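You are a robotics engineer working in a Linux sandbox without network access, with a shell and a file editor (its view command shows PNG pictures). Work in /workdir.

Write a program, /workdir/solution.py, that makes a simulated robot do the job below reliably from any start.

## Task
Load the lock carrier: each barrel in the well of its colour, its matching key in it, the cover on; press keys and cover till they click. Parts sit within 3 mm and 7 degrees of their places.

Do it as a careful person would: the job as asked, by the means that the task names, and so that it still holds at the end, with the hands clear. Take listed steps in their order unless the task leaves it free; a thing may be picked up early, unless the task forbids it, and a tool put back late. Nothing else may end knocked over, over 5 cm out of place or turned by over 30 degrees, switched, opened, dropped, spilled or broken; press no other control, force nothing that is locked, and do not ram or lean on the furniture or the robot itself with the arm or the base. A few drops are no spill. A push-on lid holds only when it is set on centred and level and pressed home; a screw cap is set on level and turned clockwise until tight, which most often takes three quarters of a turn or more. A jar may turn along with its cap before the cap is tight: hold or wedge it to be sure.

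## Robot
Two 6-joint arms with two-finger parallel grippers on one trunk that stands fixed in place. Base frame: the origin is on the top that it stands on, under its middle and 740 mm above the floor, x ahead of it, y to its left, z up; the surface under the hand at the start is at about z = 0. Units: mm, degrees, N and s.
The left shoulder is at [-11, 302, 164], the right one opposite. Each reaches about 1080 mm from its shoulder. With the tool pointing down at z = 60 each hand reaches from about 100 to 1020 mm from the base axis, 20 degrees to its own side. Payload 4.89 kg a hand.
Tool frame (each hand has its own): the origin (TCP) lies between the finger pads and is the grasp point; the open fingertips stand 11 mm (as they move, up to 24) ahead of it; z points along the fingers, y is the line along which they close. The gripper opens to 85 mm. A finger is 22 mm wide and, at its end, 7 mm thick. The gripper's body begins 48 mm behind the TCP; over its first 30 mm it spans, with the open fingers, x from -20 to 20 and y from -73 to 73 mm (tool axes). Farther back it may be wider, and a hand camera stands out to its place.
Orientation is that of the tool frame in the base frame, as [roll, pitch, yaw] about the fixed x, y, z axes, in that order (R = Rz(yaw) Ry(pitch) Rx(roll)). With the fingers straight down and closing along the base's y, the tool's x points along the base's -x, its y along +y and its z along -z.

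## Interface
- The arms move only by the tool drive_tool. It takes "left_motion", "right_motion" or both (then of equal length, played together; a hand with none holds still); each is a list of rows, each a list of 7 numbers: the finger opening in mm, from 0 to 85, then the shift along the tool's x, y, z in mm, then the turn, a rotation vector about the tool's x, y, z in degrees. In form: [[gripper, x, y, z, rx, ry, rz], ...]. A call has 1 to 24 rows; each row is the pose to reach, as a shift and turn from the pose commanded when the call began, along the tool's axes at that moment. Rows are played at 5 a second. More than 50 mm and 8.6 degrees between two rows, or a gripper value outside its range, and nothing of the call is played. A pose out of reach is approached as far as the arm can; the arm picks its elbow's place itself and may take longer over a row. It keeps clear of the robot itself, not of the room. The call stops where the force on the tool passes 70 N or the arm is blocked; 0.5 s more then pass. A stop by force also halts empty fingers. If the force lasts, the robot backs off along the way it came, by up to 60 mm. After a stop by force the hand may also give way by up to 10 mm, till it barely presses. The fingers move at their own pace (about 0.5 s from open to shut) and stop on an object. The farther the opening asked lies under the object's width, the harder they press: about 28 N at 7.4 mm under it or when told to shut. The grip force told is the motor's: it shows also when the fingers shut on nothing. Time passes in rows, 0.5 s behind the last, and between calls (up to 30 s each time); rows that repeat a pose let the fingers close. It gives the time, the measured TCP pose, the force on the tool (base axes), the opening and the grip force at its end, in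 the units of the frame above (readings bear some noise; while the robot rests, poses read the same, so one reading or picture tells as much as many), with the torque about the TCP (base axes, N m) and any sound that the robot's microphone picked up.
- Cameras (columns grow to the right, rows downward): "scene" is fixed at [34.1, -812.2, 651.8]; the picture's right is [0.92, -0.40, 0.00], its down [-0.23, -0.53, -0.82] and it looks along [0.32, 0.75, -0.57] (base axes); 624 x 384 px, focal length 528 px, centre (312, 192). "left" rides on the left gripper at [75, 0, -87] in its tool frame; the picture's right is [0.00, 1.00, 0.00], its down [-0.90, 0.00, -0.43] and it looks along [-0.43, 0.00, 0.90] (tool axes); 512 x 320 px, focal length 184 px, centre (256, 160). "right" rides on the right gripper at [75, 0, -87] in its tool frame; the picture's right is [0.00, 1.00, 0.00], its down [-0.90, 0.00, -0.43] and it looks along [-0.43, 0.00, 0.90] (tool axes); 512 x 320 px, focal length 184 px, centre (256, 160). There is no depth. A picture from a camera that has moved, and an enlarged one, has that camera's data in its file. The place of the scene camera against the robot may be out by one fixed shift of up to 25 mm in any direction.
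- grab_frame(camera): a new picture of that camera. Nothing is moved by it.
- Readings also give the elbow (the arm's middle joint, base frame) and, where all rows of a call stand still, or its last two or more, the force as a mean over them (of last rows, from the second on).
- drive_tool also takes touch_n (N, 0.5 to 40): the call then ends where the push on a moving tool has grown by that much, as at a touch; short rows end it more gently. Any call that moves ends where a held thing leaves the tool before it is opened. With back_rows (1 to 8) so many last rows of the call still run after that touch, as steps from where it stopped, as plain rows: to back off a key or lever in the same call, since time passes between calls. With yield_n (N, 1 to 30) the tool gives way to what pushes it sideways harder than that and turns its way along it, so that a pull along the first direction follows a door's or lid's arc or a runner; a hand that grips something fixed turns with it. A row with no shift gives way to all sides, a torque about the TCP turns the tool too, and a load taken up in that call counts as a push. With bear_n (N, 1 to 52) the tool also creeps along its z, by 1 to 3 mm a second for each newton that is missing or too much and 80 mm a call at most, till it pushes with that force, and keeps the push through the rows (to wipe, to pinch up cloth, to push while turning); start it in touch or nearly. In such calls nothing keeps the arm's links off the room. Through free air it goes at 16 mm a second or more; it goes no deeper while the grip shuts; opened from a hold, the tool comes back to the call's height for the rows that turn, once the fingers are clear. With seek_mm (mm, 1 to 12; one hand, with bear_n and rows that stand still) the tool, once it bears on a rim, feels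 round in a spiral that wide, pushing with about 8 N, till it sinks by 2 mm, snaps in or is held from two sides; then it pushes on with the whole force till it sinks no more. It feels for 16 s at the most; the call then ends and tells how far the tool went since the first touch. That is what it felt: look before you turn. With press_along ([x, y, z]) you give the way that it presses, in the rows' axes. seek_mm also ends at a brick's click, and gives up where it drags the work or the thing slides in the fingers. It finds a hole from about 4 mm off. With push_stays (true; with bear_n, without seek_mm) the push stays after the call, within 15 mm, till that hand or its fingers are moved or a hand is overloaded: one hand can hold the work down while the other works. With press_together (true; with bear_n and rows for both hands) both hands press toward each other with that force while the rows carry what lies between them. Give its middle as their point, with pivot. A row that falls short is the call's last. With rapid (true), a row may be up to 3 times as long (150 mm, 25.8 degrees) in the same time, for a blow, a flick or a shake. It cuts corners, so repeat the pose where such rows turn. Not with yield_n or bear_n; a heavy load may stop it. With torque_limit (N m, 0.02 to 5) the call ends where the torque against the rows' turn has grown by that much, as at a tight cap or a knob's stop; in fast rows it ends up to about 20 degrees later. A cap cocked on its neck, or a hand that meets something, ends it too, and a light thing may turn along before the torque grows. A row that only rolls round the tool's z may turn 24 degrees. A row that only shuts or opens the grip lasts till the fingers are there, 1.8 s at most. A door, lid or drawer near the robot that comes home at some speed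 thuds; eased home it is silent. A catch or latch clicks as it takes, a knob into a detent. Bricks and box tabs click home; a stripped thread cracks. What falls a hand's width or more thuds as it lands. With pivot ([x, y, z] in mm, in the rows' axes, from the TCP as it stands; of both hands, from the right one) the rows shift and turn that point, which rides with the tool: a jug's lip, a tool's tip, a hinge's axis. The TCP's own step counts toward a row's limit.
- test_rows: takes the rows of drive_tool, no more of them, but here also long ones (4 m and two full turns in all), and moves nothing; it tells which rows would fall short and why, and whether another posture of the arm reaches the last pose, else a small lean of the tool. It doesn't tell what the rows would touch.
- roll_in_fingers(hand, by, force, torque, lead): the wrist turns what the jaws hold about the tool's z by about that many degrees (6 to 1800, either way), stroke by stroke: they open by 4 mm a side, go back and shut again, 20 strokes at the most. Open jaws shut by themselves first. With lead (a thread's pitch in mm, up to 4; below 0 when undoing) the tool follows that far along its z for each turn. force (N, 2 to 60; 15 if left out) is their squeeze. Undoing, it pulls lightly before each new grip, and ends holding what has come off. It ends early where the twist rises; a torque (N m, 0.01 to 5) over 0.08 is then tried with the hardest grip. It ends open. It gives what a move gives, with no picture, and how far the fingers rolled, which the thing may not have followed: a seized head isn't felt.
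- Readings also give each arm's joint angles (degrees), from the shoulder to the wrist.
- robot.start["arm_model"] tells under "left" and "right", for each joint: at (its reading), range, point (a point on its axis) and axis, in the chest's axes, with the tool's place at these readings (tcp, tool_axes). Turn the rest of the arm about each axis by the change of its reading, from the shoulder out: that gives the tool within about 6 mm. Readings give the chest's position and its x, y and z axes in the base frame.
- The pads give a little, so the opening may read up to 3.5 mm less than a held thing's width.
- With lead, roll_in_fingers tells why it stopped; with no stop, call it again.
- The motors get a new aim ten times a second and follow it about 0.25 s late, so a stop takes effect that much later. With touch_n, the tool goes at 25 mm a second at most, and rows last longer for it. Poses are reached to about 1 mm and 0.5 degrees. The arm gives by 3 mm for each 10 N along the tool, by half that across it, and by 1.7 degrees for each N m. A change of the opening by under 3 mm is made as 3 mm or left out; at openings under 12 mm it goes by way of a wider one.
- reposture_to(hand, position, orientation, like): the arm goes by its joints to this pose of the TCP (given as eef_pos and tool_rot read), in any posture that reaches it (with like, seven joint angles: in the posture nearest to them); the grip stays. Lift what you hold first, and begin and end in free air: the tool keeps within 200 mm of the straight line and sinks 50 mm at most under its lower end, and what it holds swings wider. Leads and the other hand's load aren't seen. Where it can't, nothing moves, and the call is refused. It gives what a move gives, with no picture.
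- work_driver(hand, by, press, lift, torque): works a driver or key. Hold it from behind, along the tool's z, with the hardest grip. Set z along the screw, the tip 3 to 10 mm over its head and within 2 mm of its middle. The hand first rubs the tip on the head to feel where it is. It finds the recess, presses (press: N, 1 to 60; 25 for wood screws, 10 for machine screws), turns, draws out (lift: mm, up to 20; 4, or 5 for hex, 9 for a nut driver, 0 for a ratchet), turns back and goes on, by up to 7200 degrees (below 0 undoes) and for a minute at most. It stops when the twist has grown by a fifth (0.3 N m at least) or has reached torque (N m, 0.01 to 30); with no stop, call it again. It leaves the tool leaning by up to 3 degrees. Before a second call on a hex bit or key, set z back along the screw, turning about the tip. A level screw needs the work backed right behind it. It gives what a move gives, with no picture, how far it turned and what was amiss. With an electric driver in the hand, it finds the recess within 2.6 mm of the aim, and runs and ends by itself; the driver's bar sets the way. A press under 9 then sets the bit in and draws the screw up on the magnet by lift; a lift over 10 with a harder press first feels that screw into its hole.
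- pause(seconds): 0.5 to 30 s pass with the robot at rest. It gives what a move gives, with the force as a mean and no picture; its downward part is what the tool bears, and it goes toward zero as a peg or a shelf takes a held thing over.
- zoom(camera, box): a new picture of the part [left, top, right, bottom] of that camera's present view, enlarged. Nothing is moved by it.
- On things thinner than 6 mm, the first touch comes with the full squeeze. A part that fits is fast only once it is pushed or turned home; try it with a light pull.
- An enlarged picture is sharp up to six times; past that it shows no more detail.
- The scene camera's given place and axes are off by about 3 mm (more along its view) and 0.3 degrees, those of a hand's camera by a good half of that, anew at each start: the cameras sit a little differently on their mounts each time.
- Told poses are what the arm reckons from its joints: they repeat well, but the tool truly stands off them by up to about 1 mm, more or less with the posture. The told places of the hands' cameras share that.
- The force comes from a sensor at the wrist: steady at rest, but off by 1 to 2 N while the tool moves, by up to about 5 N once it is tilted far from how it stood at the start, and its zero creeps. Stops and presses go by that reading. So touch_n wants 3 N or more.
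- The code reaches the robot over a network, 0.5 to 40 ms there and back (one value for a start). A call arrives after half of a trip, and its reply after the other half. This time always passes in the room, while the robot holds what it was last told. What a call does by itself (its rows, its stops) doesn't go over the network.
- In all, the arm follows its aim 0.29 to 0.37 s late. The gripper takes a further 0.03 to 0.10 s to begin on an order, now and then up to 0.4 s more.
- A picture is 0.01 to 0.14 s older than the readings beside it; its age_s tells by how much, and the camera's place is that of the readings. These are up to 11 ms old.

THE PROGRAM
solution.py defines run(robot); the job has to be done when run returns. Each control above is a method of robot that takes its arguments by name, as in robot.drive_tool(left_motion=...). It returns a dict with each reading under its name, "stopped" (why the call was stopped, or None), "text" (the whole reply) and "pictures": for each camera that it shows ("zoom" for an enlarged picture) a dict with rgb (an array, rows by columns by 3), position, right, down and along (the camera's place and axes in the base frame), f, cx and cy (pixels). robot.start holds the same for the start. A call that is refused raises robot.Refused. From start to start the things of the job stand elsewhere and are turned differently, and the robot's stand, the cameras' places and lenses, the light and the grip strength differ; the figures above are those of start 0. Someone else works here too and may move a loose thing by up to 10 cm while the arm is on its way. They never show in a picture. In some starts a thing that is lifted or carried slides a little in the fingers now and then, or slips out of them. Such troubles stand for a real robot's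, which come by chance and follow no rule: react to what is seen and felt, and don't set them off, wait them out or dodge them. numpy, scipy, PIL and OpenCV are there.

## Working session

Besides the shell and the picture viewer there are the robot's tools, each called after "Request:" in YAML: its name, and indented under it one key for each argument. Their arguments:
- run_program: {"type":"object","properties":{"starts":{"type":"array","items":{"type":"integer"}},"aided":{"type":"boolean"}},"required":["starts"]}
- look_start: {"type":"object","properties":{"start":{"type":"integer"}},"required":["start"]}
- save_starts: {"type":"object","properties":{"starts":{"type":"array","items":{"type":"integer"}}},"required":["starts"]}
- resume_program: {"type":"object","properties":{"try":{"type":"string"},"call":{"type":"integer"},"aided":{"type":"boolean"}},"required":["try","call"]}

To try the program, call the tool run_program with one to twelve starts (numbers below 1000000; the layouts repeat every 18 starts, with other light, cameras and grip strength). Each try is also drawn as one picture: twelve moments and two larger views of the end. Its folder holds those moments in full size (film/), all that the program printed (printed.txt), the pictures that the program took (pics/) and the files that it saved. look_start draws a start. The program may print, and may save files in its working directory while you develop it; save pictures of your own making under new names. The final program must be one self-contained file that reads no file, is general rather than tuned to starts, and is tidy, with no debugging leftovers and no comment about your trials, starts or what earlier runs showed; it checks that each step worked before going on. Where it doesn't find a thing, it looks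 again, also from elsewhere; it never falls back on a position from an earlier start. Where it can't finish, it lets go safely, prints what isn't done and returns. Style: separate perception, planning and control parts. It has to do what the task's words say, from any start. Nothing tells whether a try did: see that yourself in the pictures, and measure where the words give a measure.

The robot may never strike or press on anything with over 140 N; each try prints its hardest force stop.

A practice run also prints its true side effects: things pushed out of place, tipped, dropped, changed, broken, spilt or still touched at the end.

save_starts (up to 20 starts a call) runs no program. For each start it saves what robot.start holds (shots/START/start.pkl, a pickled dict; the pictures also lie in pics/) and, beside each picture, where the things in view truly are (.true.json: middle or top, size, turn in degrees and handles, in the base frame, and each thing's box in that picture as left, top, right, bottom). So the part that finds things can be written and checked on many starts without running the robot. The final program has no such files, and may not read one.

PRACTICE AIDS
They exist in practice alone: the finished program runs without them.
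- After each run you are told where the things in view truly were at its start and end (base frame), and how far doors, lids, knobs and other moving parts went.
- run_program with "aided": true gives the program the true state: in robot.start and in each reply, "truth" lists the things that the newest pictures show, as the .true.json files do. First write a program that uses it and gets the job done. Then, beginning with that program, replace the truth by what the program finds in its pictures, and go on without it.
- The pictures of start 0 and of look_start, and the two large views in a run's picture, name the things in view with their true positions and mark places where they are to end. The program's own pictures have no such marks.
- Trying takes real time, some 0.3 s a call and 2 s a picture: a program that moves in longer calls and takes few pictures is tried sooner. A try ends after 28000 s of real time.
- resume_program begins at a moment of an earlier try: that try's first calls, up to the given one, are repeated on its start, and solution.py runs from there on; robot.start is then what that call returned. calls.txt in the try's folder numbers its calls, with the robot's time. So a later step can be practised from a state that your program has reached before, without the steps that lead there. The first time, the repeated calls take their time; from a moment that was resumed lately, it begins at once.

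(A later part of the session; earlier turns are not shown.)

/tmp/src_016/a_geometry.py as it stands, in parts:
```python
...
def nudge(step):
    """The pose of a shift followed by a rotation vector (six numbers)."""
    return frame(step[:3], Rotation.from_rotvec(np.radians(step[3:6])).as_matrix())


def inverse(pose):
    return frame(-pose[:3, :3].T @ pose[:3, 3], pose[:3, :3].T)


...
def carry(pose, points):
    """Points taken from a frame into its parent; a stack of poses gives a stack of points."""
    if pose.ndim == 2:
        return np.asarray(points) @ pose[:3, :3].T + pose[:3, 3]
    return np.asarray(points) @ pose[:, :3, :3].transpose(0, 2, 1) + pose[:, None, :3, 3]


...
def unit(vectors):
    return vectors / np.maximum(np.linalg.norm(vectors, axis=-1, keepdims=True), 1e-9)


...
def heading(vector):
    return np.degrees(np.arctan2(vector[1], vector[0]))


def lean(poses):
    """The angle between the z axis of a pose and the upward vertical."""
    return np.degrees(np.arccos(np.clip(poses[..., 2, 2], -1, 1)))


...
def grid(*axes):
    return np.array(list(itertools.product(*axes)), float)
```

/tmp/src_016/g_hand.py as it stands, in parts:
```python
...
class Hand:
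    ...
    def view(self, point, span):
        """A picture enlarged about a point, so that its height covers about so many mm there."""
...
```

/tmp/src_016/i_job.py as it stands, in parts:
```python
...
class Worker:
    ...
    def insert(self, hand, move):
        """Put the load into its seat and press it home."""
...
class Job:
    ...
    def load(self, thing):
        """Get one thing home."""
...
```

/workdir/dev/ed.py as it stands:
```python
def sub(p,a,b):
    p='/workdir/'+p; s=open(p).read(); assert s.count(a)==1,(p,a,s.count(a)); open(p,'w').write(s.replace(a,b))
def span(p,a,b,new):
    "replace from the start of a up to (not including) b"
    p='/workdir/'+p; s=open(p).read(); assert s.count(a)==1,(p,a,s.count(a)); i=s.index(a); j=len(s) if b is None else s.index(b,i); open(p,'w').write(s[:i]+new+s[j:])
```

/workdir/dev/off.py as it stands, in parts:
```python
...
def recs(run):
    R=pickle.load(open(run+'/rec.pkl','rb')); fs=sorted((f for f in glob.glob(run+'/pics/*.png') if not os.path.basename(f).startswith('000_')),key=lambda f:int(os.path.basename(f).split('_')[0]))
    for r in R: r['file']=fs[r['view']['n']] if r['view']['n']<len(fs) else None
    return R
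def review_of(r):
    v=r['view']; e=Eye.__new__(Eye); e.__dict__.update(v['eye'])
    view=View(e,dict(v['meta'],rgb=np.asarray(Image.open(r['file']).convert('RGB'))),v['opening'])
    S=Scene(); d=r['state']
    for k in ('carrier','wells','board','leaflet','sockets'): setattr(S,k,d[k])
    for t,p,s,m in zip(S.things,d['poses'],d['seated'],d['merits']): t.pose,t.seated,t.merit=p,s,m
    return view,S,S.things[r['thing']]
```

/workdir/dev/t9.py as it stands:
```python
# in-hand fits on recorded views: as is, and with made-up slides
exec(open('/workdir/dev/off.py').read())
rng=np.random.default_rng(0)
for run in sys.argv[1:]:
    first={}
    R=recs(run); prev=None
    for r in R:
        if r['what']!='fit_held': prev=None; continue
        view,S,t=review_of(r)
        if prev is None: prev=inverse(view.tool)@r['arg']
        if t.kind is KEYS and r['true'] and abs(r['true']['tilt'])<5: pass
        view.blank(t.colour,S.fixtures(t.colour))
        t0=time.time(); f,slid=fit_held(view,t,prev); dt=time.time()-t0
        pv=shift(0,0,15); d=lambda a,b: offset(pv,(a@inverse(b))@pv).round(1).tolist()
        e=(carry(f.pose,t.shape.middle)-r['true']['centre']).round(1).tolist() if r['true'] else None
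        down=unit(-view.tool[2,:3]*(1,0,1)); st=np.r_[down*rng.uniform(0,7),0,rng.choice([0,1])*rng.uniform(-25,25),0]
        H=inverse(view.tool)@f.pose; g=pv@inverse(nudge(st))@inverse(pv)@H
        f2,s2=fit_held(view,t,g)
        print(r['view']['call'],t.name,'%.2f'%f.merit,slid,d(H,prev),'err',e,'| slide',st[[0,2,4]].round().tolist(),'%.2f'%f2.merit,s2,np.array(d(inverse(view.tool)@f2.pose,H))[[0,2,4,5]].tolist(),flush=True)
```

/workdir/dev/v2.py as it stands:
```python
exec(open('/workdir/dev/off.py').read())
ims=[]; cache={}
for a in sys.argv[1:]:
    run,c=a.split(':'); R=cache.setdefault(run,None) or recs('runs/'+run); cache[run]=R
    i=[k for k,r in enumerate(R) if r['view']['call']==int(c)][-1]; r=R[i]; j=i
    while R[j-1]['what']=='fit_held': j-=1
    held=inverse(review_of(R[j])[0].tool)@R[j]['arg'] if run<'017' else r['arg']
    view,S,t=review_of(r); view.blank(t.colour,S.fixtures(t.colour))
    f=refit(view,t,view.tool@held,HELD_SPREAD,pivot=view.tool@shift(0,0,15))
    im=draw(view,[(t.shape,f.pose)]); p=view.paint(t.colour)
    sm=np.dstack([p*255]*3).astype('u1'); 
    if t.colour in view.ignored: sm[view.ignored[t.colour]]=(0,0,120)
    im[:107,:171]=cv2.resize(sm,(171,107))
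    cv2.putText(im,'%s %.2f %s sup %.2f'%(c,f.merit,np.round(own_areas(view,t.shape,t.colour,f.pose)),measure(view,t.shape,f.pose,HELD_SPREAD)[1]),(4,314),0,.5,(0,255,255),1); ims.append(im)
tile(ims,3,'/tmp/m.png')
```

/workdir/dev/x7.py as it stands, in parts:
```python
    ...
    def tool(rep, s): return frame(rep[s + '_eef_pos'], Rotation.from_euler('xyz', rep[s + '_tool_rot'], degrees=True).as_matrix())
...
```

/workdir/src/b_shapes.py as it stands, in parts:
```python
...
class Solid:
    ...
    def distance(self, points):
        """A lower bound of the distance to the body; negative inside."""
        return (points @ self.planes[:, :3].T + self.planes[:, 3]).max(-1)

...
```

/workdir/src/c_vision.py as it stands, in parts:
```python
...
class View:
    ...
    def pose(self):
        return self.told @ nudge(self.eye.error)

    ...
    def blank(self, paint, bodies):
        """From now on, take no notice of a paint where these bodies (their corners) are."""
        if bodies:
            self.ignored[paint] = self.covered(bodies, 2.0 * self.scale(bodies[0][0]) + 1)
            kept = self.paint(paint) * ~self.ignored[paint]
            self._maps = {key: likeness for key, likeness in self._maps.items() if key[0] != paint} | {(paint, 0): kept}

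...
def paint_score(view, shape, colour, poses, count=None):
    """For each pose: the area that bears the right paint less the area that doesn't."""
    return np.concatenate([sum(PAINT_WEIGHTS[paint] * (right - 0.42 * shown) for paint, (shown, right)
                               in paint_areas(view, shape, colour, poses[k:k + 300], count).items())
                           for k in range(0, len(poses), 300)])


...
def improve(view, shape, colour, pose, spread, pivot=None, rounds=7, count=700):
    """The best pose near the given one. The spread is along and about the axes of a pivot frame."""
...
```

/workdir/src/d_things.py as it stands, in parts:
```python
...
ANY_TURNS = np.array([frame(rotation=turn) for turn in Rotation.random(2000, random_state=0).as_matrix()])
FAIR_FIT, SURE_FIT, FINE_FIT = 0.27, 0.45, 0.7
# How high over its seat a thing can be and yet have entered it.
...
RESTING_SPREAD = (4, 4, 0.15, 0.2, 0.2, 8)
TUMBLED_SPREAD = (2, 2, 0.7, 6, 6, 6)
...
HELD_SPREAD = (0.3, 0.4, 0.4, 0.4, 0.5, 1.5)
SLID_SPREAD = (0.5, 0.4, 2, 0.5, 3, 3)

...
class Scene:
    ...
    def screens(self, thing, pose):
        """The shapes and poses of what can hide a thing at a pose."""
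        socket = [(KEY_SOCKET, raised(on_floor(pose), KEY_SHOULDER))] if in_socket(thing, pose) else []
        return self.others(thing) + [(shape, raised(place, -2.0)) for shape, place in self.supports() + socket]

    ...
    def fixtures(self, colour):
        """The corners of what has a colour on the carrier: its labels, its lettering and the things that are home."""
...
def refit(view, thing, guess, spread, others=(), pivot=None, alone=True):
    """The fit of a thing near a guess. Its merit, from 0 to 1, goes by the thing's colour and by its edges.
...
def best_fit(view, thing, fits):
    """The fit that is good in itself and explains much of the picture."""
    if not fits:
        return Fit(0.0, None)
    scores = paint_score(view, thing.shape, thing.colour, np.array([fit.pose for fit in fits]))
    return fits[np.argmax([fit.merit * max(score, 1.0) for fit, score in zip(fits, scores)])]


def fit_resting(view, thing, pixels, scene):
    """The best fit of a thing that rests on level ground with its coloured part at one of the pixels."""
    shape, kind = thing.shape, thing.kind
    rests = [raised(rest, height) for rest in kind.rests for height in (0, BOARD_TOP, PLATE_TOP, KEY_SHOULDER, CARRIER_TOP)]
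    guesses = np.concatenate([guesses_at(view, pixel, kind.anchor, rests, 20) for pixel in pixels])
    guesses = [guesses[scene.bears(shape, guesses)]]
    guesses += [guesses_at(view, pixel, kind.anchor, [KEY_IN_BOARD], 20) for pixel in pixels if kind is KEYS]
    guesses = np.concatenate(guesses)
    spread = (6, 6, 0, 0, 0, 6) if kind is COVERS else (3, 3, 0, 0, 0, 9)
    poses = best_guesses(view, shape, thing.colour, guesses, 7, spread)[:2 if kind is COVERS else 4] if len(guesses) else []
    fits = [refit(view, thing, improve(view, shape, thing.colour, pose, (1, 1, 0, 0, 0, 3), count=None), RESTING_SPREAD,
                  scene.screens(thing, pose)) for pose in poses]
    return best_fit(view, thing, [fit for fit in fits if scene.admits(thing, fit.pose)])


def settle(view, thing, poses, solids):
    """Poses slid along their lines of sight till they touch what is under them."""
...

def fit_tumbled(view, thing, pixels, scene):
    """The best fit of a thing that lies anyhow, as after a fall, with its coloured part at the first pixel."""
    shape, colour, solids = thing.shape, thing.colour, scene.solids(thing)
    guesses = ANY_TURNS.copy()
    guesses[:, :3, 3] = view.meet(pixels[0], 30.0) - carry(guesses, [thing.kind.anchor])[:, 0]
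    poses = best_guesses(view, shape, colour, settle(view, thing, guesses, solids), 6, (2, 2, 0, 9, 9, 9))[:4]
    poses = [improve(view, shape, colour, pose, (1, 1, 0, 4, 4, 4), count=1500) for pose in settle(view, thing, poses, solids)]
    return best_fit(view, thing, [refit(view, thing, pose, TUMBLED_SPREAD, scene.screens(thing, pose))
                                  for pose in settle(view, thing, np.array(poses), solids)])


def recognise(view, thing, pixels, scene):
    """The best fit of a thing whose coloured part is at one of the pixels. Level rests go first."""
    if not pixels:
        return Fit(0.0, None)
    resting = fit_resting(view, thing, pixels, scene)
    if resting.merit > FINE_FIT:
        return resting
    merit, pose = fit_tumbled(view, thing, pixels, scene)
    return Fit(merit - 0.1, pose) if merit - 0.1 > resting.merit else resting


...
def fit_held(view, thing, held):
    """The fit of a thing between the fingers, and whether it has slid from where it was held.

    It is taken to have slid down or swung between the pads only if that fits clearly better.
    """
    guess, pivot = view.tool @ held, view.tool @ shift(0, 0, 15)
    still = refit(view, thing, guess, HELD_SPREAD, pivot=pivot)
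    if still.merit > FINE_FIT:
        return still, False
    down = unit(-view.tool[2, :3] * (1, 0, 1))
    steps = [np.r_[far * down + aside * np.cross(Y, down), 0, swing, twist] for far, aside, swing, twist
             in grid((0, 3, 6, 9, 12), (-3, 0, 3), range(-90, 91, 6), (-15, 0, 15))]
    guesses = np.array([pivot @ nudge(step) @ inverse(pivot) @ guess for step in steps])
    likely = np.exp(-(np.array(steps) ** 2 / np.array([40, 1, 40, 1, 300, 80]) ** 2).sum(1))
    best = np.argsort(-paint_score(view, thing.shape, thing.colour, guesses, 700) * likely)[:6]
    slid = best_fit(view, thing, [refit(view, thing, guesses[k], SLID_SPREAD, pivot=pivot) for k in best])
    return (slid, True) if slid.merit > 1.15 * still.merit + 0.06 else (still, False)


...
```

```bash
cd /workdir; python - <<'E'
import sys; sys.path.insert(0,'dev')
from ed import *
sub('src/d_things.py','still = refit(view, thing, guess, HELD_SPREAD, pivot=pivot)','still = refit(view, thing, guess, HELD_SPREAD, pivot=pivot, alone=False)')
sub('src/d_things.py','refit(view, thing, guesses[k], SLID_SPREAD, pivot=pivot) for k in best','refit(view, thing, guesses[k], SLID_SPREAD, pivot=pivot, alone=False) for k in best')
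sub('dev/t9.py',"        view.blank(t.colour,S.fixtures(t.colour))\n","")
sub('dev/v2.py',"; view.blank(t.colour,S.fixtures(t.colour))","")
E
export OMP_NUM_THREADS=1; (python dev/t9.py runs/016_start3 > /tmp/a.txt &  python dev/t9.py runs/016_start10 > /tmp/b.txt; wait); grep -v barrel /tmp/a.txt; echo; grep -v barrel /tmp/b.txt; echo; grep barrel /tmp/b.txt
```

```text
210 red key 0.64 False [0.1, 0.1, 0.1, -0.3, 0.3, 0.2] err [0.0, -1.1, -0.7] | slide [0.0, 5.0, -18.0] 0.69 True [-2.6, 2.7, 4.4, -0.2]
213 red key 0.55 False [0.1, 0.1, 0.0, -0.3, 0.3, 0.5] err [-0.6, -0.6, -0.4] | slide [0.0, 5.0, 0.0] 0.66 True [0.6, 1.8, -7.0, -1.0]
234 red key 0.29 False [0.2, -0.0, 0.2, 0.0, -0.2, 0.4] err [-1.0, -0.7, 1.5] | slide [1.0, 2.0, 0.0] 0.27 True [-0.1, 6.3, 56.1, 0.3]
236 red key 0.34 False [0.2, 0.0, 0.2, 0.0, -0.2, 0.3] err [-1.2, -0.1, 1.1] | slide [2.0, 6.0, -0.0] 0.38 True [-2.8, 6.2, 10.0, -0.5]
269 red key 0.69 False [0.6, 0.3, 0.6, -0.1, 0.6, 0.9] err [-0.0, -0.0, 0.0] | slide [3.0, 3.0, 0.0] 0.73 True [-3.4, 0.2, 11.3, -0.1]
275 red key 0.68 False [0.6, 0.3, 0.6, -0.1, 0.6, 0.8] err [-0.2, -0.3, 0.2] | slide [2.0, 2.0, -0.0] 0.74 True [0.4, -0.5, 0.0, -0.1]
278 red key 0.66 False [0.6, 0.3, 0.6, -0.1, 0.6, 0.8] err [0.2, -0.3, 0.9] | slide [4.0, 4.0, 0.0] 0.70 True [-0.8, -0.1, 3.1, -0.1]
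281 red key 0.70 False [0.6, 0.3, 0.6, -0.1, 0.6, 0.9] err [-0.8, -1.2, 0.6] | slide [0.0, 0.0, 0.0] 0.73 False [-0.1, 0.0, 0.4, 0.0]
303 blue key 0.65 False [0.0, -0.4, -0.0, -0.1, 0.3, 0.6] err [-0.3, -1.6, -1.0] | slide [-0.0, 6.0, 0.0] 0.68 True [-3.4, 3.3, 6.0, -1.2]
306 blue key 0.61 False [0.0, -0.4, -0.0, -0.1, 0.3, 0.4] err [-0.2, -1.1, -1.1] | slide [0.0, 0.0, -0.0] 0.80 False [0.1, -0.3, 0.4, 0.2]
327 green key 0.42 False [-0.0, -0.9, -0.1, 0.1, 0.1, -1.5] err [0.8, -0.6, 0.3] | slide [-0.0, 1.0, 15.0] 0.43 False [0.5, -0.9, -14.8, 0.0]
330 green key 0.40 False [-0.0, -0.9, -0.0, 0.1, 0.1, -1.8] err [0.8, -0.5, -0.4] | slide [-0.0, 2.0, -0.0] 0.45 False [0.7, -1.2, 0.1, -0.5]
540 yellow key 0.69 False [-0.0, 0.2, -0.1, -0.2, 0.2, 0.0] err [0.2, -1.4, -1.2] | slide [-0.0, 3.0, -20.0] 0.73 True [-2.8, 2.4, 6.0, -0.3]
543 yellow key 0.64 False [-0.0, 0.2, -0.1, -0.2, 0.2, -0.0] err [0.3, -1.1, -0.9] | slide [0.0, 4.0, -0.0] 0.71 True [-2.3, 5.6, -5.8, -0.9]
546 yellow key 0.74 False [-0.0, 0.2, -0.0, -0.2, 0.2, -0.0] err [0.2, -1.9, -1.0] | slide [0.0, 5.0, 22.0] 0.73 True [-2.7, 2.2, 6.1, -0.6]
575 purple key 0.48 False [-0.3, -0.1, -0.4, 0.0, 0.0, -0.2] err [-0.2, -1.7, -1.2] | slide [-1.0, 2.0, -0.0] 0.46 False [1.2, -2.3, 0.1, 0.3]
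578 purple key 0.42 False [-0.4, -0.1, -0.5, -0.0, -0.1, 0.3] err [0.1, -1.5, -0.7] | slide [-2.0, 4.0, -3.0] 0.37 False [1.9, -4.1, 3.2, 0.3]
581 purple key 0.44 False [-0.3, -0.1, -0.4, -0.0, -0.0, 0.3] err [0.1, -1.2, -0.9] | slide [-4.0, 6.0, -0.0] 0.57 False [3.4, -5.8, -0.0, 0.7]
584 purple key 0.37 False [-0.2, -0.1, -0.3, 0.0, 0.1, -0.2] err [0.0, -2.1, -0.6] | slide [-2.0, 2.0, 25.0] 0.40 False [2.7, -1.4, -24.7, 0.6]
605 white key 0.66 False [0.2, -0.2, 0.1, 0.0, 0.5, 0.2] err [-0.2, -0.9, -0.4] | slide [0.0, 7.0, -2.0] 0.62 True [-3.8, 3.7, 6.9, -0.1]
608 white key 0.62 False [0.2, -0.2, 0.1, -0.0, 0.3, 0.5] err [0.1, -0.6, -0.6] | slide [0.0, 5.0, 0.0] 0.69 True [-3.5, 3.3, 6.7, -0.1]
631 cover 0.81 False [0.4, -0.3, 0.9, -0.0, -0.1, 0.1] err [-0.7, 0.4, 0.3] | slide [4.0, 4.0, -0.0] 0.74 True [-0.9, -0.3, -41.9, -0.2]
633 cover 0.74 False [0.3, -0.3, 0.9, -0.0, -0.1, 0.1] err [-0.3, 0.0, 0.3] | slide [4.0, 4.0, 22.0] 0.74 True [-0.8, 1.0, -2.8, 0.2]
651 cover 0.44 False [-0.0, -0.3, 0.1, -0.0, 0.1, 0.0] err [-0.9, -0.6, 0.4] | slide [0.0, 1.0, 11.0] 0.38 False [0.3, -0.9, -11.4, -1.2]
654 cover 0.45 False [-0.0, -0.4, 0.1, -0.1, 0.3, -0.5] err [-0.7, -0.5, -0.1] | slide [0.0, 6.0, -24.0] 0.28 False [-2.8, -6.0, 24.3, -0.2]
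676 cover 0.46 False [0.1, -0.1, 0.1, -0.1, -0.1, -0.1] err [0.3, -1.3, -1.1] | slide [0.0, 6.0, 24.0] 0.46 True [-0.1, 0.3, -0.5, -0.0]
679 cover 0.46 False [0.2, -0.3, -0.0, 0.0, -0.2, -0.6] err [-0.3, -0.9, -1.0] | slide [-0.0, 7.0, 0.0] 0.51 True [-0.2, 0.7, -1.2, -0.1]
682 cover 0.43 False [0.2, -0.3, 0.0, -0.0, -0.2, -0.7] err [-0.6, -0.5, -0.1] | slide [0.0, 6.0, 0.0] 0.44 True [-5.0, -1.0, 9.8, 0.4]
685 cover 0.43 False [0.1, -0.2, -0.0, 0.1, 0.0, -0.7] err [0.3, -1.3, -0.5] | slide [0.0, 3.0, 0.0] 0.45 True [-4.2, -3.3, 12.4, 0.6]

195 red key 0.78 True [0.1, 0.5, -1.0, -0.3, 2.1, 0.3] err [-0.7, 0.4, -0.3] | slide [-0.0, 5.0, -18.0] 0.66 True [-2.7, 3.5, 3.1, 0.1]
198 red key 0.67 False [0.2, 0.5, 0.1, -0.1, 0.4, -0.3] err [-1.3, -0.2, -0.9] | slide [0.0, 5.0, 0.0] 0.68 True [-3.1, 2.8, 6.3, -0.3]
234 blue key 0.85 False [-0.0, 0.1, -0.1, -0.1, 0.3, 0.1] err [0.0, 0.8, -0.9] | slide [0.0, 2.0, 0.0] 0.62 False [0.5, -1.6, 0.4, 0.1]
237 blue key 0.88 False [0.0, 0.1, -0.1, -0.0, 0.4, 0.1] err [0.4, 0.6, -0.6] | slide [0.0, 7.0, -0.0] 0.77 True [-2.6, 2.4, 5.5, 0.5]
257 green key 0.53 False [-0.1, 0.0, -0.1, 0.0, -0.2, 0.1] err [0.4, 0.3, -0.9] | slide [-2.0, 3.0, 0.0] 0.61 False [2.3, -3.0, -0.2, 0.1]
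260 green key 0.67 False [-0.1, 0.0, -0.1, 0.0, -0.0, 0.0] err [-0.2, -0.0, -1.5] | slide [-1.0, 2.0, -0.0] 0.62 False [1.2, -2.1, -0.0, 0.4]
281 yellow key 0.68 False [0.1, 0.0, 0.0, 0.1, 0.3, 0.5] err [0.9, 0.3, -0.7] | slide [0.0, 6.0, 0.0] 0.67 True [-3.4, 3.1, 7.1, 0.3]
284 yellow key 0.71 False [0.1, -0.1, -0.0, -0.0, 0.4, 0.5] err [0.9, -0.0, -0.6] | slide [0.0, 1.0, 0.0] 0.72 False [0.2, -0.5, 0.3, 0.2]
308 purple key 0.39 False [-0.1, -0.2, -0.1, -0.0, 0.1, -0.1] err [-0.7, -0.3, 0.1] | slide [-3.0, 5.0, 0.0] 0.34 False [2.7, -4.8, 0.1, 0.9]
311 purple key 0.38 False [-0.3, -0.2, -0.4, -0.0, -0.1, 0.1] err [-0.7, 0.1, 0.3] | slide [-0.0, 0.0, -0.0] 0.44 False [0.0, -0.6, -0.1, 0.9]
314 purple key 0.90 True [-6.5, 0.6, 6.1, 0.1, -3.3, 10.8] err [3.5, 0.2, -8.1] | slide [-0.0, 1.0, 15.0] 0.69 True [-4.9, 11.7, -10.9, -0.8]
317 purple key 0.45 False [-0.2, -0.2, -0.4, -0.0, 0.1, 0.2] err [-1.0, 0.3, 0.2] | slide [-1.0, 1.0, -0.0] 0.42 False [0.7, -1.5, -0.0, 0.5]

60 red barrel 0.70 False [-0.2, 0.2, -0.3, 0.1, 0.0, 0.8] err [-0.3, 0.2, 0.5] | slide [-0.0, 4.0, -23.0] 0.74 True [0.2, -0.4, -0.2, 0.0]
63 red barrel 0.72 False [-0.2, 0.2, -0.3, 0.1, -0.0, 0.8] err [-0.7, -0.6, 0.3] | slide [0.0, 0.0, 0.0] 0.75 False [0.0, -0.1, -0.0, 0.1]
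84 blue barrel 0.73 False [-0.0, 0.6, -0.1, -0.0, 0.0, -0.4] err [-0.9, 0.2, 0.4] | slide [0.0, 6.0, 11.0] 0.74 True [0.5, -0.6, -0.4, -0.1]
87 blue barrel 0.71 False [-0.0, 0.6, -0.1, -0.0, -0.0, -0.4] err [-0.5, 0.1, 0.5] | slide [0.0, 4.0, 22.0] 0.73 True [0.3, -0.4, -0.3, -0.1]
106 green barrel 0.69 False [-0.2, -0.5, -0.4, 0.0, 0.1, -0.0] err [-0.5, 0.3, -0.6] | slide [0.0, 6.0, 18.0] 0.72 True [0.5, -0.8, -0.3, 0.1]
109 green barrel 0.68 False [-0.2, -0.5, -0.4, 0.1, 0.0, -0.1] err [-0.5, 0.1, -0.2] | slide [0.0, 0.0, 0.0] 0.68 False [0.1, -0.2, 0.0, 0.1]
128 yellow barrel 0.78 False [-0.2, -0.1, -0.4, 0.1, 0.1, -0.0] err [-0.1, -0.3, -0.2] | slide [0.0, 1.0, 0.0] 0.78 False [0.4, -0.7, -0.0, 0.2]
131 yellow barrel 0.74 False [-0.2, -0.1, -0.4, 0.1, 0.1, -0.1] err [-0.3, -0.1, 0.0] | slide [0.0, 2.0, -4.0] 0.77 True [0.2, -0.3, -0.1, 0.1]
151 purple barrel 0.75 False [-0.3, -0.1, -0.4, 0.1, -0.2, 0.2] err [-0.7, 0.2, 0.5] | slide [-0.0, 0.0, 0.0] 0.75 False [0.0, -0.1, -0.1, -0.2]
154 purple barrel 0.74 False [-0.3, -0.1, -0.4, 0.1, -0.2, 0.3] err [-0.5, -0.0, -0.1] | slide [0.0, 5.0, 0.0] 0.75 True [0.0, -0.1, -0.2, -0.1]
173 white barrel 0.68 False [-0.2, 0.4, -0.3, 0.0, 0.1, 0.4] err [-0.8, 0.4, -0.0] | slide [-0.0, 3.0, 0.0] 0.73 True [0.3, -0.5, -0.4, 0.0]
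176 white barrel 0.72 False [-0.2, 0.5, -0.3, -0.0, 0.0, 0.2] err [-1.0, -0.4, -0.2] | slide [0.0, 5.0, 8.0] 0.75 True [0.2, -0.3, -0.1, 0.1]
```

```bash
cd /workdir; cat > dev/t10.py <<'E'
# recognise on recorded views
exec(open('/workdir/dev/off.py').read())
want=sys.argv[2] if len(sys.argv)>2 else ''
for r in recs(sys.argv[1]):
    if r['what']!='recognise' or not r['true']: continue
    view,S,t=review_of(r)
    if want not in t.name: continue
    near=r['fit'][1] is not None and np.linalg.norm(carry(r['fit'][1],t.shape.middle)-r['true']['centre'])<25
    if not near and len(sys.argv)<4: continue
    view.blank(t.colour,S.fixtures(t.colour))
    t0=time.time(); f=recognise(view,t,r['arg'],S); dt=time.time()-t0
    if f.pose is None: print(r['view']['call'],t.name,'none', near); continue
    e=(carry(f.pose,t.shape.middle)-r['true']['centre']).round(1).tolist()
    tr=r['true']
    print(r['view']['call'],t.name,'old %.2f new %.2f'%(r['fit'][0],f.merit),e,'lean %.0f/%s'%(lean(f.pose),tr['tilt']),'yaw %.1f/%s'%(heading(f.pose[:3,0]),tr.get('yaw',tr.get('turn'))),'%.1fs'%dt,flush=True)
E
python - <<'E'
import pickle
R=pickle.load(open('/workdir/runs/016_start10/rec.pkl','rb'))
print([r['true'] for r in R if r['true'] and 'purple door' in r['true']['name']][-1])
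E
export OMP_NUM_THREADS=1; (python dev/t10.py runs/016_start3 key > /tmp/a.txt &  python dev/t10.py runs/016_start10 key > /tmp/b.txt; wait); cat /tmp/a.txt; echo; cat /tmp/b.txt
```

```text
{'name': 'purple door key', 'centre': [234.0, -171.0, 59.0], 'size': [7.0, 22.0, 44.0], 'yaw': -159.0, 'tilt': 1, 'foot_top_z': [37.0, 81.0]}
41 red key old 0.57 new 0.69 [-1.4, -1.3, -0.0] lean 0/0 yaw 100.9/-79.0 2.5s
42 blue key old 0.50 new 0.65 [-4.2, -3.1, -9.8] lean 7/0 yaw 101.1/-79.0 2.6s
43 green key old 0.42 new 0.56 [-6.3, -6.9, -10.1] lean 15/0 yaw -78.7/-79.0 2.8s
44 yellow key old 0.70 new 0.74 [-0.9, -0.4, 0.0] lean 0/0 yaw 100.6/-79.0 0.6s
45 purple key old 0.46 new 0.62 [-8.3, -3.7, -10.3] lean 15/0 yaw 100.9/-79.0 3.1s
46 white key old 0.44 new 0.57 [-2.4, -6.8, -10.0] lean 12/0 yaw -78.6/-79.0 3.3s
202 red key old 0.57 new 0.77 [-0.8, -0.7, -0.0] lean 0/0 yaw 100.9/-79.0 0.6s
224 red key old 0.65 new 0.74 [-1.0, -0.3, 0.5] lean 90/90 yaw 103.0/78.0 0.7s
226 red key old 0.66 new 0.76 [-1.0, -0.4, 0.5] lean 90/90 yaw 108.3/78.0 0.7s
260 red key old 0.72 new 0.87 [0.5, -0.7, -0.5] lean 90/90 yaw 110.8/-59.0 0.6s
295 blue key old 0.66 new 0.70 [-0.2, -0.9, -0.0] lean 0/0 yaw 101.1/-79.0 3.4s
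319 green key old 0.62 new 0.70 [0.6, -1.0, 0.0] lean 0/0 yaw 101.4/-79.0 3.5s
375 white key old 0.49 new 0.51 [0.6, -1.3, -0.0] lean 0/0 yaw 101.6/-79.0 3.4s
436 green key old 0.53 new 0.38 [-8.8, -13.4, -7.0] lean 33/1 yaw 101.4/-81.0 3.5s
520 green key old 0.42 new 0.30 [-3.7, -7.4, -1.7] lean 24/1 yaw -79.8/-81.0 3.5s
532 yellow key old 0.75 new 0.83 [0.3, -0.5, -0.0] lean 0/0 yaw 101.1/-79.0 0.7s
559 purple key old 0.35 new 0.38 [0.6, -2.0, -0.0] lean 0/0 yaw -66.5/-79.0 3.3s
563 purple key old 0.69 new 0.73 [-0.2, -0.6, -0.0] lean 0/0 yaw 101.0/-79.0 0.7s
567 purple key old 0.42 new 0.65 [0.0, -0.7, 0.0] lean 0/0 yaw 101.3/-79.0 3.5s
597 white key old 0.60 new 0.63 [0.8, -1.3, 0.0] lean 0/0 yaw 101.4/-79.0 3.4s

42 red key old 0.58 new 0.76 [-1.2, -0.9, -0.0] lean 0/0 yaw -84.4/-84.0 0.7s
43 blue key old 0.56 new 0.64 [-7.0, -1.5, -9.9] lean 11/0 yaw 95.7/-84.0 2.6s
44 green key old 0.41 new 0.52 [-1.9, -0.1, 0.0] lean 0/0 yaw -83.6/-84.0 2.6s
45 yellow key old 0.58 new 0.69 [-1.2, -0.4, -0.0] lean 0/0 yaw 96.0/-84.0 2.8s
46 purple key old 0.47 new 0.53 [-1.5, -0.3, -0.0] lean 0/0 yaw -82.7/-84.0 3.0s
47 white key old 0.46 new 0.54 [-6.8, -5.3, -10.3] lean 15/0 yaw 96.4/-84.0 3.2s
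187 red key old 0.58 new 0.75 [-0.4, -0.4, -0.0] lean 0/0 yaw -84.0/-84.0 0.6s
225 blue key old 0.61 new 0.68 [0.1, 0.0, -0.0] lean 0/0 yaw -83.8/-84.0 3.2s
249 green key old 0.63 new 0.68 [-0.4, 0.9, -0.0] lean 0/0 yaw 95.9/-84.0 3.4s
273 yellow key old 0.69 new 0.79 [0.5, 0.1, -0.0] lean 0/0 yaw 96.4/-84.0 0.7s
296 purple key old 0.44 new 0.62 [0.4, 0.2, 0.0] lean 0/0 yaw -84.2/-84.0 3.4s
300 purple key old 0.39 new 0.66 [0.2, 0.5, 0.0] lean 0/0 yaw 95.9/-84.0 3.4s
```

```bash
cd /workdir; python - <<'E'
import sys; sys.path.insert(0,'dev')
from ed import *
span('src/d_things.py','    down = unit(-view.tool[2, :3] * (1, 0, 1))','    best = np.argsort(-paint_score(view, thing.shape, thing.colour, guesses, 700)','''    down = unit(-view.tool[2, :3] * (1, 0, 1))
    steps = np.array([np.r_[far * down, 0, swing, twist] for far, swing, twist
                      in grid(np.arange(0, 13, 1.5), range(-90, 91, 5), (-12, 0, 12))])
    guesses = np.array([pivot @ nudge(step) @ inverse(pivot) @ guess for step in steps])
    likely = np.exp(-((steps / (40, 1, 40, 1, 300, 80)) ** 2).sum(1))
''')
sub('src/d_things.py','SLID_SPREAD = (0.5, 0.4, 2, 0.5, 3, 3)','SLID_SPREAD = (0.5, 0.4, 1, 0.5, 3, 3)')
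sub('src/d_things.py','''    fits = [refit(view, thing, improve(view, shape, thing.colour, pose, (1, 1, 0, 0, 0, 3), count=None), RESTING_SPREAD,
                  scene.screens(thing, pose)) for pose in poses]
''','''    poses = [improve(view, shape, thing.colour, pose, (1, 1, 0, 0, 0, 3), count=None) for pose in poses]
    fits = [refit(view, thing, pose, RESTING_SPREAD, scene.screens(thing, pose)) for pose in [*poses, thing.pose] if pose is not None]
''')
sub('src/d_things.py','''def fit_tumbled(view, thing, pixels, scene):''','''def is_propped(shape, pose, solids):
    """Whether a pose is borne by the table and the solids widely enough not to topple."""
    points = carry(pose, shape.points)
    feet = points[np.min([points[:, 2], *(solid.distance(points) for solid in solids)], axis=0) < 3.0, :2].astype(np.float32)
    return (len(feet) > 2 and np.hypot(*np.ptp(feet, axis=0)) > 12
            and cv2.pointPolygonTest(cv2.convexHull(feet), carry(pose, shape.middle)[:2].tolist(), True) > -5)


def fit_tumbled(view, thing, pixels, scene):''')
span('src/d_things.py','    return best_fit(view, thing, [refit(view, thing, pose, TUMBLED_SPREAD','def recognise','''    fits = [refit(view, thing, pose, TUMBLED_SPREAD, scene.screens(thing, pose)) for pose in settle(view, thing, np.array(poses), solids)]
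    return best_fit(view, thing, [fit for fit in fits if is_propped(shape, fit.pose, solids)])


''')
sub('src/d_things.py','FAIR_FIT, SURE_FIT, FINE_FIT = 0.27, 0.45, 0.7','FAIR_FIT, SURE_FIT, FINE_FIT = 0.27, 0.45, 0.65')
E
export OMP_NUM_THREADS=1; (python dev/t10.py runs/016_start3  > /tmp/a.txt &  python dev/t9.py runs/016_start10 > /tmp/b.txt; wait); cat /tmp/a.txt; echo; cat /tmp/b.txt
```

```text
23 blue barrel old 0.72 new 0.73 [-0.2, -1.9, -0.5] lean 0/0 yaw 108.5/109.0 1.0s
24 yellow barrel old 0.57 new 0.57 [-0.3, -1.2, -0.5] lean 0/0 yaw 15.4/16.0 2.4s
25 purple barrel old 0.70 new 0.70 [-0.6, -1.1, -0.5] lean 0/0 yaw 141.8/142.0 0.9s
26 white barrel old 0.75 new 0.75 [-0.0, -1.3, -0.5] lean 0/0 yaw -47.7/-48.0 0.9s
28 red barrel old 0.76 new 0.76 [-0.9, -1.6, -0.5] lean 0/0 yaw 11.0/11.0 0.9s
29 green barrel old 0.77 new 0.76 [-0.4, -1.6, -0.5] lean 0/0 yaw -55.6/-56.0 0.9s
34 cover old 0.59 new 0.59 [-0.7, -0.7, -0.0] lean 90/90 yaw -13.3/-14.0 2.5s
41 red key old 0.57 new 0.69 [-1.4, -1.3, -0.0] lean 0/0 yaw 100.9/-79.0 0.6s
42 blue key old 0.50 new 0.50 [-1.2, -1.0, 0.0] lean 0/0 yaw 101.3/-79.0 2.8s
43 green key old 0.42 new 0.53 [-0.7, -0.9, 0.0] lean 0/0 yaw -79.2/-79.0 2.9s
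44 yellow key old 0.70 new 0.74 [-0.9, -0.4, 0.0] lean 0/0 yaw 100.6/-79.0 0.7s
45 purple key old 0.46 new 0.58 [-1.1, -0.8, -0.0] lean 0/0 yaw 101.8/-79.0 3.1s
46 white key old 0.44 new 0.53 [-0.6, -1.2, -0.0] lean 0/0 yaw 101.4/-79.0 3.4s
47 white barrel old 0.00 new 0.00 [-253.1, -266.2, -0.5] lean 180/0 yaw -154.4/-48.0 3.5s
56 white barrel old 0.74 new 0.74 [0.6, -0.5, -0.5] lean 0/0 yaw -47.5/-48.0 1.1s
58 red barrel old 0.73 new 0.73 [-0.7, -0.7, -0.5] lean 0/0 yaw 10.8/11.0 1.1s
81 blue barrel old 0.75 new 0.75 [-0.1, -0.9, -0.5] lean 0/0 yaw 108.4/109.0 1.1s
108 green barrel old 0.81 new 0.80 [-0.5, -0.7, -0.5] lean 0/0 yaw -56.2/-56.0 1.2s
132 yellow barrel old 0.74 new 0.73 [-0.9, -0.6, -0.4] lean 0/0 yaw 15.6/16.0 1.1s
156 purple barrel old 0.72 new 0.72 [-0.9, -0.1, -0.5] lean 0/0 yaw 141.5/142.0 1.2s
179 white barrel old 0.81 new 0.81 [0.0, -0.7, -0.5] lean 0/0 yaw -48.0/-48.0 1.1s
202 red key old 0.57 new 0.77 [-0.7, -0.8, -0.2] lean 0/0 yaw -79.2/-79.0 0.7s
224 red key old 0.65 new 0.74 [-1.0, -0.3, 0.5] lean 90/90 yaw 103.0/78.0 0.8s
226 red key old 0.66 new 0.78 [-1.0, -0.1, 0.9] lean 91/90 yaw 101.5/78.0 0.8s
260 red key old 0.72 new 0.87 [0.5, -0.9, -0.1] lean 90/90 yaw 32.1/-59.0 0.8s
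295 blue key old 0.66 new 0.70 [-0.2, -0.9, -0.0] lean 0/0 yaw 101.1/-79.0 0.8s
319 green key old 0.62 new 0.71 [0.5, -1.1, -0.3] lean 1/0 yaw 101.3/-79.0 0.8s
375 white key old 0.49 new 0.51 [0.6, -1.3, -0.0] lean 0/0 yaw 101.6/-79.0 3.5s
436 green key old 0.53 new 0.38 [-8.8, -13.4, -7.0] lean 33/1 yaw 101.4/-81.0 3.7s
520 green key old 0.42 new 0.30 [-3.7, -7.4, -1.7] lean 24/1 yaw -79.8/-81.0 3.8s
532 yellow key old 0.75 new 0.83 [0.3, -0.5, -0.0] lean 0/0 yaw 101.1/-79.0 0.8s
559 purple key old 0.35 new 0.38 [0.6, -2.0, -0.0] lean 0/0 yaw -66.5/-79.0 3.6s
563 purple key old 0.69 new 0.74 [-0.3, -0.7, -0.0] lean 0/0 yaw 101.2/-79.0 0.7s
567 purple key old 0.42 new 0.65 [0.0, -0.7, 0.0] lean 0/0 yaw 101.3/-79.0 0.8s
597 white key old 0.60 new 0.64 [0.7, -1.3, -0.2] lean 1/0 yaw 101.5/-79.0 3.6s
623 cover old 0.78 new 0.77 [-0.6, -0.8, -0.1] lean 90/90 yaw -13.8/-14.0 0.6s
643 cover old 0.55 new 0.59 [-0.5, -0.9, -0.5] lean 0/0 yaw 0.3/1.0 3.3s
668 cover old 0.63 new 0.53 [39.8, -6.6, -1.0] lean 90/0 yaw -80.5/100.0 3.6s

60 red barrel 0.70 False [-0.2, 0.2, -0.3, 0.1, 0.0, 0.8] err [-0.3, 0.2, 0.5] | slide [-0.0, 4.0, -23.0] 0.74 True [0.1, -0.3, -0.2, 0.1]
63 red barrel 0.72 False [-0.2, 0.2, -0.3, 0.1, -0.0, 0.8] err [-0.7, -0.6, 0.3] | slide [0.0, 0.0, 0.0] 0.75 False [0.0, -0.1, -0.0, 0.1]
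84 blue barrel 0.73 False [-0.0, 0.6, -0.1, -0.0, 0.0, -0.4] err [-0.9, 0.2, 0.4] | slide [0.0, 6.0, 11.0] 0.72 True [0.2, -0.3, -0.1, -0.1]
87 blue barrel 0.71 False [-0.0, 0.6, -0.1, -0.0, -0.0, -0.4] err [-0.5, 0.1, 0.5] | slide [0.0, 4.0, 22.0] 0.74 True [0.5, -0.6, -0.5, -0.0]
106 green barrel 0.69 False [-0.2, -0.5, -0.4, 0.0, 0.1, -0.0] err [-0.5, 0.3, -0.6] | slide [0.0, 6.0, 18.0] 0.74 True [0.7, -1.0, -0.5, 0.1]
109 green barrel 0.68 False [-0.2, -0.5, -0.4, 0.1, 0.0, -0.1] err [-0.5, 0.1, -0.2] | slide [0.0, 0.0, 0.0] 0.68 False [0.1, -0.2, 0.0, 0.1]
128 yellow barrel 0.78 False [-0.2, -0.1, -0.4, 0.1, 0.1, -0.0] err [-0.1, -0.3, -0.2] | slide [0.0, 1.0, 0.0] 0.78 False [0.4, -0.7, -0.0, 0.2]
131 yellow barrel 0.74 False [-0.2, -0.1, -0.4, 0.1, 0.1, -0.1] err [-0.3, -0.1, 0.0] | slide [0.0, 2.0, -4.0] 0.77 True [0.2, -0.4, -0.1, 0.1]
151 purple barrel 0.75 False [-0.3, -0.1, -0.4, 0.1, -0.2, 0.2] err [-0.7, 0.2, 0.5] | slide [-0.0, 0.0, 0.0] 0.75 False [0.0, -0.1, -0.1, -0.2]
154 purple barrel 0.74 False [-0.3, -0.1, -0.4, 0.1, -0.2, 0.3] err [-0.5, -0.0, -0.1] | slide [0.0, 5.0, 0.0] 0.75 True [-0.2, 0.1, 0.1, -0.2]
173 white barrel 0.68 False [-0.2, 0.4, -0.3, 0.0, 0.1, 0.4] err [-0.8, 0.4, -0.0] | slide [-0.0, 3.0, 0.0] 0.74 True [0.4, -0.6, -0.4, -0.0]
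176 white barrel 0.72 False [-0.2, 0.5, -0.3, -0.0, 0.0, 0.2] err [-1.0, -0.4, -0.2] | slide [0.0, 5.0, 8.0] 0.75 True [0.0, -0.1, 0.1, 0.1]
195 red key 0.78 True [-0.0, 0.5, -0.8, -0.3, 2.2, 0.3] err [-0.8, 0.3, -0.5] | slide [-0.0, 5.0, -18.0] 0.79 True [0.3, -0.4, -0.2, 0.1]
198 red key 0.67 False [0.2, 0.5, 0.1, -0.1, 0.4, -0.3] err [-1.3, -0.2, -0.9] | slide [0.0, 5.0, 0.0] 0.75 True [-0.1, -1.1, 2.8, -0.1]
234 blue key 0.85 False [-0.0, 0.1, -0.1, -0.1, 0.3, 0.1] err [0.0, 0.8, -0.9] | slide [0.0, 2.0, 0.0] 0.79 True [0.1, -0.9, 1.4, 0.2]
237 blue key 0.88 False [0.0, 0.1, -0.1, -0.0, 0.4, 0.1] err [0.4, 0.6, -0.6] | slide [0.0, 7.0, -0.0] 0.76 True [-1.4, 0.9, 4.8, 0.1]
257 green key 0.53 False [-0.1, 0.0, -0.1, 0.0, -0.2, 0.1] err [0.4, 0.3, -0.9] | slide [-2.0, 3.0, 0.0] 0.61 False [2.3, -3.0, -0.2, 0.1]
260 green key 0.67 False [-0.1, 0.0, -0.1, 0.0, -0.0, 0.0] err [-0.2, -0.0, -1.5] | slide [-1.0, 2.0, -0.0] 0.62 False [1.2, -2.1, -0.0, 0.4]
281 yellow key 0.68 False [0.1, 0.0, 0.0, 0.1, 0.3, 0.5] err [0.9, 0.3, -0.7] | slide [0.0, 6.0, 0.0] 0.74 True [-0.4, -0.6, 3.5, 0.3]
284 yellow key 0.71 False [0.1, -0.1, -0.0, -0.0, 0.4, 0.5] err [0.9, -0.0, -0.6] | slide [0.0, 1.0, 0.0] 0.72 False [0.2, -0.5, 0.3, 0.2]
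308 purple key 0.39 False [-0.1, -0.2, -0.1, -0.0, 0.1, -0.1] err [-0.7, -0.3, 0.1] | slide [-3.0, 5.0, 0.0] 0.34 False [2.7, -4.8, 0.1, 0.9]
311 purple key 0.38 False [-0.3, -0.2, -0.4, -0.0, -0.1, 0.1] err [-0.7, 0.1, 0.3] | slide [-0.0, 0.0, -0.0] 0.44 False [0.0, -0.6, -0.1, 0.9]
314 purple key 0.30 False [-0.3, -0.2, -0.4, -0.0, -0.0, 0.3] err [-0.2, -0.1, 0.4] | slide [-0.0, 1.0, 15.0] 0.57 True [-2.4, 3.4, -13.2, 4.4]
317 purple key 0.63 True [-4.1, -0.1, 5.2, 0.1, -12.6, 10.6] err [3.2, 1.0, -6.6] | slide [-1.0, 1.0, -0.0] 0.54 False [0.7, -1.6, -0.2, 0.0]
```

```bash
cd /workdir; grep -n "plan cover" runs/016_start3/log.txt | head -1; sed -n '/plan cover/,$p' runs/016_start3/log.txt | cut -c1-150 | grep -v "error" | head -60; grep -A3 "feel True" runs/016_start10/log.txt | grep -E "feel|press" | cut -c1-120
```

```text
394:[616 t780] plan cover left cost 12.7 w 70 home False tilt-in-thing 45 goal [300.0, 180.0, 9.0] tool lean 45 cpu 5.2
[616 t780] plan cover left cost 12.7 w 70 home False tilt-in-thing 45 goal [300.0, 180.0, 9.0] tool lean 45 cpu 5.2
[623 t795]   place cover 0.78 [192.5, 214.6, 36.2] yaw -14 lean 91 seat -
[623 t795] plan cover left cost 10.3 w 70 home False tilt-in-thing 45 goal [300.0, 180.0, 9.0] tool lean 45 cpu 5.2
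[625 t804]   feel False off [0.1, -0.1, 0.3] rot [-0.1, -0.1, 0.0] f [0.1, -1.2, 0.6] w 84.0 clicks 0
[626 t806]   grip 0 w 69.9 moved [0.3, 0.3, 0.4] f [1.0, -1.3, 1.5]
[631 t814]   held cover 0.84 [-0.1, -2.4, -1.0, -1.0, -0.2, 0.5]
[631 t814]   onward left cost 2.2 w 70 home False tilt-in-thing 44 goal [300.0, 180.0, 9.0] tool lean 44
[633 t815]   held cover 0.73 [0.1, 0.6, 0.5, 0.1, -0.1, -1.2]
[635 t819]   feel True off [-0.1, 0.1, 3.1] rot [-0.1, 0.1, 0.1] f [0.0, 0.1, -1.4] w 69.9 clicks 0
[636 t820]   grip 77 w 77.2 moved [0.0, 0.0, 0.0] f [-0.5, -0.2, -1.6]
[638 t823] plan cover left cost 2.2 w 14 home True tilt-in-thing 0 goal [233.0, -111.0, 16.0] tool lean 0 cpu 0.5
[642 t828]   weak cover 0.00 [235.0, -24.0, 35.0]
[643 t828]   place cover 0.55 [300.4, 179.1, 55.0] yaw -180 lean 0 seat -
[643 t828] plan cover left cost 1.9 w 14 home True tilt-in-thing 0 goal [233.0, -111.0, 16.0] tool lean 0 cpu 0.5
[645 t833]   feel False off [-0.2, -0.0, -0.2] rot [0.0, -0.3, -0.2] f [0.5, -0.3, -0.3] w 28.1 clicks 0
[646 t834]   grip 0 w 14.0 moved [-0.2, -0.0, -0.2] f [0.2, -0.4, -0.8]
[651 t842]   held cover 0.45 [0.0, 0.5, -0.2, 0.5, -0.0, -0.0]
[652 t842]   onward left cost 0.1 w 14 home True tilt-in-thing 0 goal [232.0, -111.0, 16.0] tool lean 0
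[654 t845]   held cover 0.45 [-3.5, -0.6, 1.9, -0.2, 2.3, 0.4]
[657 t848]   feel True off [0.5, 0.4, 27.5] rot [-0.1, 0.0, -0.1] f [1.4, -0.4, -2.8] w 14.0 clicks 0
[658 t853]   STOPPED stopped in row 6 (left hand): it sank and bears again, or is held from two sides; the commanded pose is now the measured one
[658 t853]   press 8 {'seek_mm': 3} moved [-0.3, 0.9, -21.7] f [1.3, 0.1, -2.6] clicks 0
[659 t855]   press 14 {} moved [0.3, -0.5, -0.2] f [-0.9, 3.0, 11.5] clicks 0
[660 t856]   heard snap
[660 t856]   press 24 {} moved [-0.0, 0.0, -1.6] f [-3.8, 8.1, 22.5] clicks 1
[661 t858]   grip 21 w 21.3 moved [0.0, 0.1, 0.0] f [1.2, -0.1, -0.7]
[664 t861]   place cover 0.86 [232.0, -108.9, 64.2] yaw -81 lean 2 seat [-3.9, 0.1, 1.7, -0.2, 2.5, 0.2]
[664 t861] plan cover left cost 0.9 w 14 home True tilt-in-thing 0 goal [232.0, -111.0, 16.0] tool lean 0 cpu 0.5
[668 t863]   place cover 0.63 [232.7, -111.1, 62.1] yaw 99 lean 0 seat [-0.2, -0.6, -0.4, -0.0, -0.1, -0.2]
[668 t863] plan cover left cost 1.0 w 14 home True tilt-in-thing 0 goal [232.0, -111.0, 16.0] tool lean 0 cpu 0.5
[670 t867]   feel False off [0.3, 0.4, 0.8] rot [0.0, -0.3, -0.1] f [0.4, -1.1, -0.9] w 28.3 clicks 1
[671 t869]   grip 0 w 14.0 moved [-0.2, 0.1, 0.6] f [-1.8, -1.2, -0.6]
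[672 t870]   heard pop
[676 t873]   held cover 0.47 [-1.5, -1.3, -0.6, -1.0, 1.0, 0.2]
[677 t873]   onward left cost 0.1 w 14 home True tilt-in-thing 1 goal [232.0, -111.0, 16.0] tool lean 1
[679 t876]   held cover 0.52 [3.5, 1.3, 2.4, 0.7, -2.3, 0.3]
[682 t878]   held cover 0.49 [2.5, 0.7, -1.3, 0.3, -6.6, -0.2]
[685 t881]   held cover 0.45 [4.0, 1.0, 2.0, 0.9, -2.4, -0.1]
[688 t885]   feel True off [0.1, -0.8, 9.4] rot [0.3, -0.4, 0.0] f [-0.2, -0.8, -3.4] w 14.0 clicks 1
[689 t887]   press 14 {} moved [1.2, -1.7, -4.4] f [-2.6, -1.5, 12.2] clicks 1
[690 t889]   heard snap
[690 t889]   press 24 {} moved [-0.6, -0.5, -1.2] f [-3.8, 1.0, 22.4] clicks 2
[691 t890]   grip 21 w 21.3 moved [-0.4, -0.3, -0.7] f [0.2, -0.2, -1.0]
[694 t893]   place cover 0.78 [232.2, -110.4, 62.9] yaw 99 lean 0 seat [0.4, -0.2, 0.4, 0.1, 0.0, 0.2]
[66 t79]   feel True off [0.0, -0.1, 3.6] rot [0.0, 0.2, -0.2] f [-0.4, 0.1, 1.0] w 16.6 clicks 0
[90 t112]   feel True off [0.0, 0.0, 3.2] rot [-0.0, 0.1, -0.2] f [0.3, 0.2, 1.0] w 32.6 clicks 0
[112 t140]   feel True off [-0.0, -0.3, 3.1] rot [0.1, 0.1, 0.0] f [0.1, 0.0, 0.9] w 32.6 clicks 0
[134 t168]   feel True off [0.5, -0.5, 3.4] rot [-0.1, 0.2, 0.2] f [-0.5, 0.5, 0.9] w 32.6 clicks 0
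[157 t197]   feel True off [0.2, -0.2, 3.3] rot [0.0, 0.2, -0.1] f [0.0, 0.3, 0.6] w 32.6 clicks 0
[179 t227]   feel True off [-0.5, -0.4, 3.1] rot [-0.2, -0.1, 0.0] f [-0.2, 0.0, 0.4] w 32.6 clicks 0
[201 t254]   feel True off [0.3, -0.5, 16.5] rot [0.0, -0.1, 0.1] f [-0.5, -0.1, 1.1] w 22.1 clicks 0
[202 t265]   press 8 {'seek_mm': 3} moved [-3.3, -1.5, -13.4] f [-0.5, 0.2, 0.9] clicks 0
[240 t318]   feel True off [0.0, 0.0, 6.9] rot [0.1, -0.1, 0.1] f [0.6, -0.4, -1.6] w 22.1 clicks 0
[241 t320]   press 14 {} moved [0.5, 0.4, -4.5] f [-1.9, -2.5, 13.8] clicks 1
[263 t347]   feel True off [-0.7, 0.6, 7.6] rot [0.1, -0.2, -0.1] f [-0.7, 1.7, -2.4] w 22.1 clicks 1
[264 t349]   press 14 {} moved [0.4, -0.1, -5.6] f [-3.3, -0.6, 12.0] clicks 2
[287 t379]   feel True off [0.7, 0.1, 8.5] rot [0.0, 0.0, 0.1] f [0.2, -0.7, -1.6] w 22.1 clicks 2
[288 t381]   press 14 {} moved [-0.2, -0.5, -5.9] f [-0.4, -1.4, 14.4] clicks 3
[320 t415]   feel True off [0.3, 0.2, 1.9] rot [0.2, -0.1, 0.2] f [-0.8, -0.1, 0.0] w 22.7 clicks 3
[321 t417]   press 14 {} moved [0.4, 0.2, -5.3] f [-0.3, -1.1, 14.7] clicks 4
```

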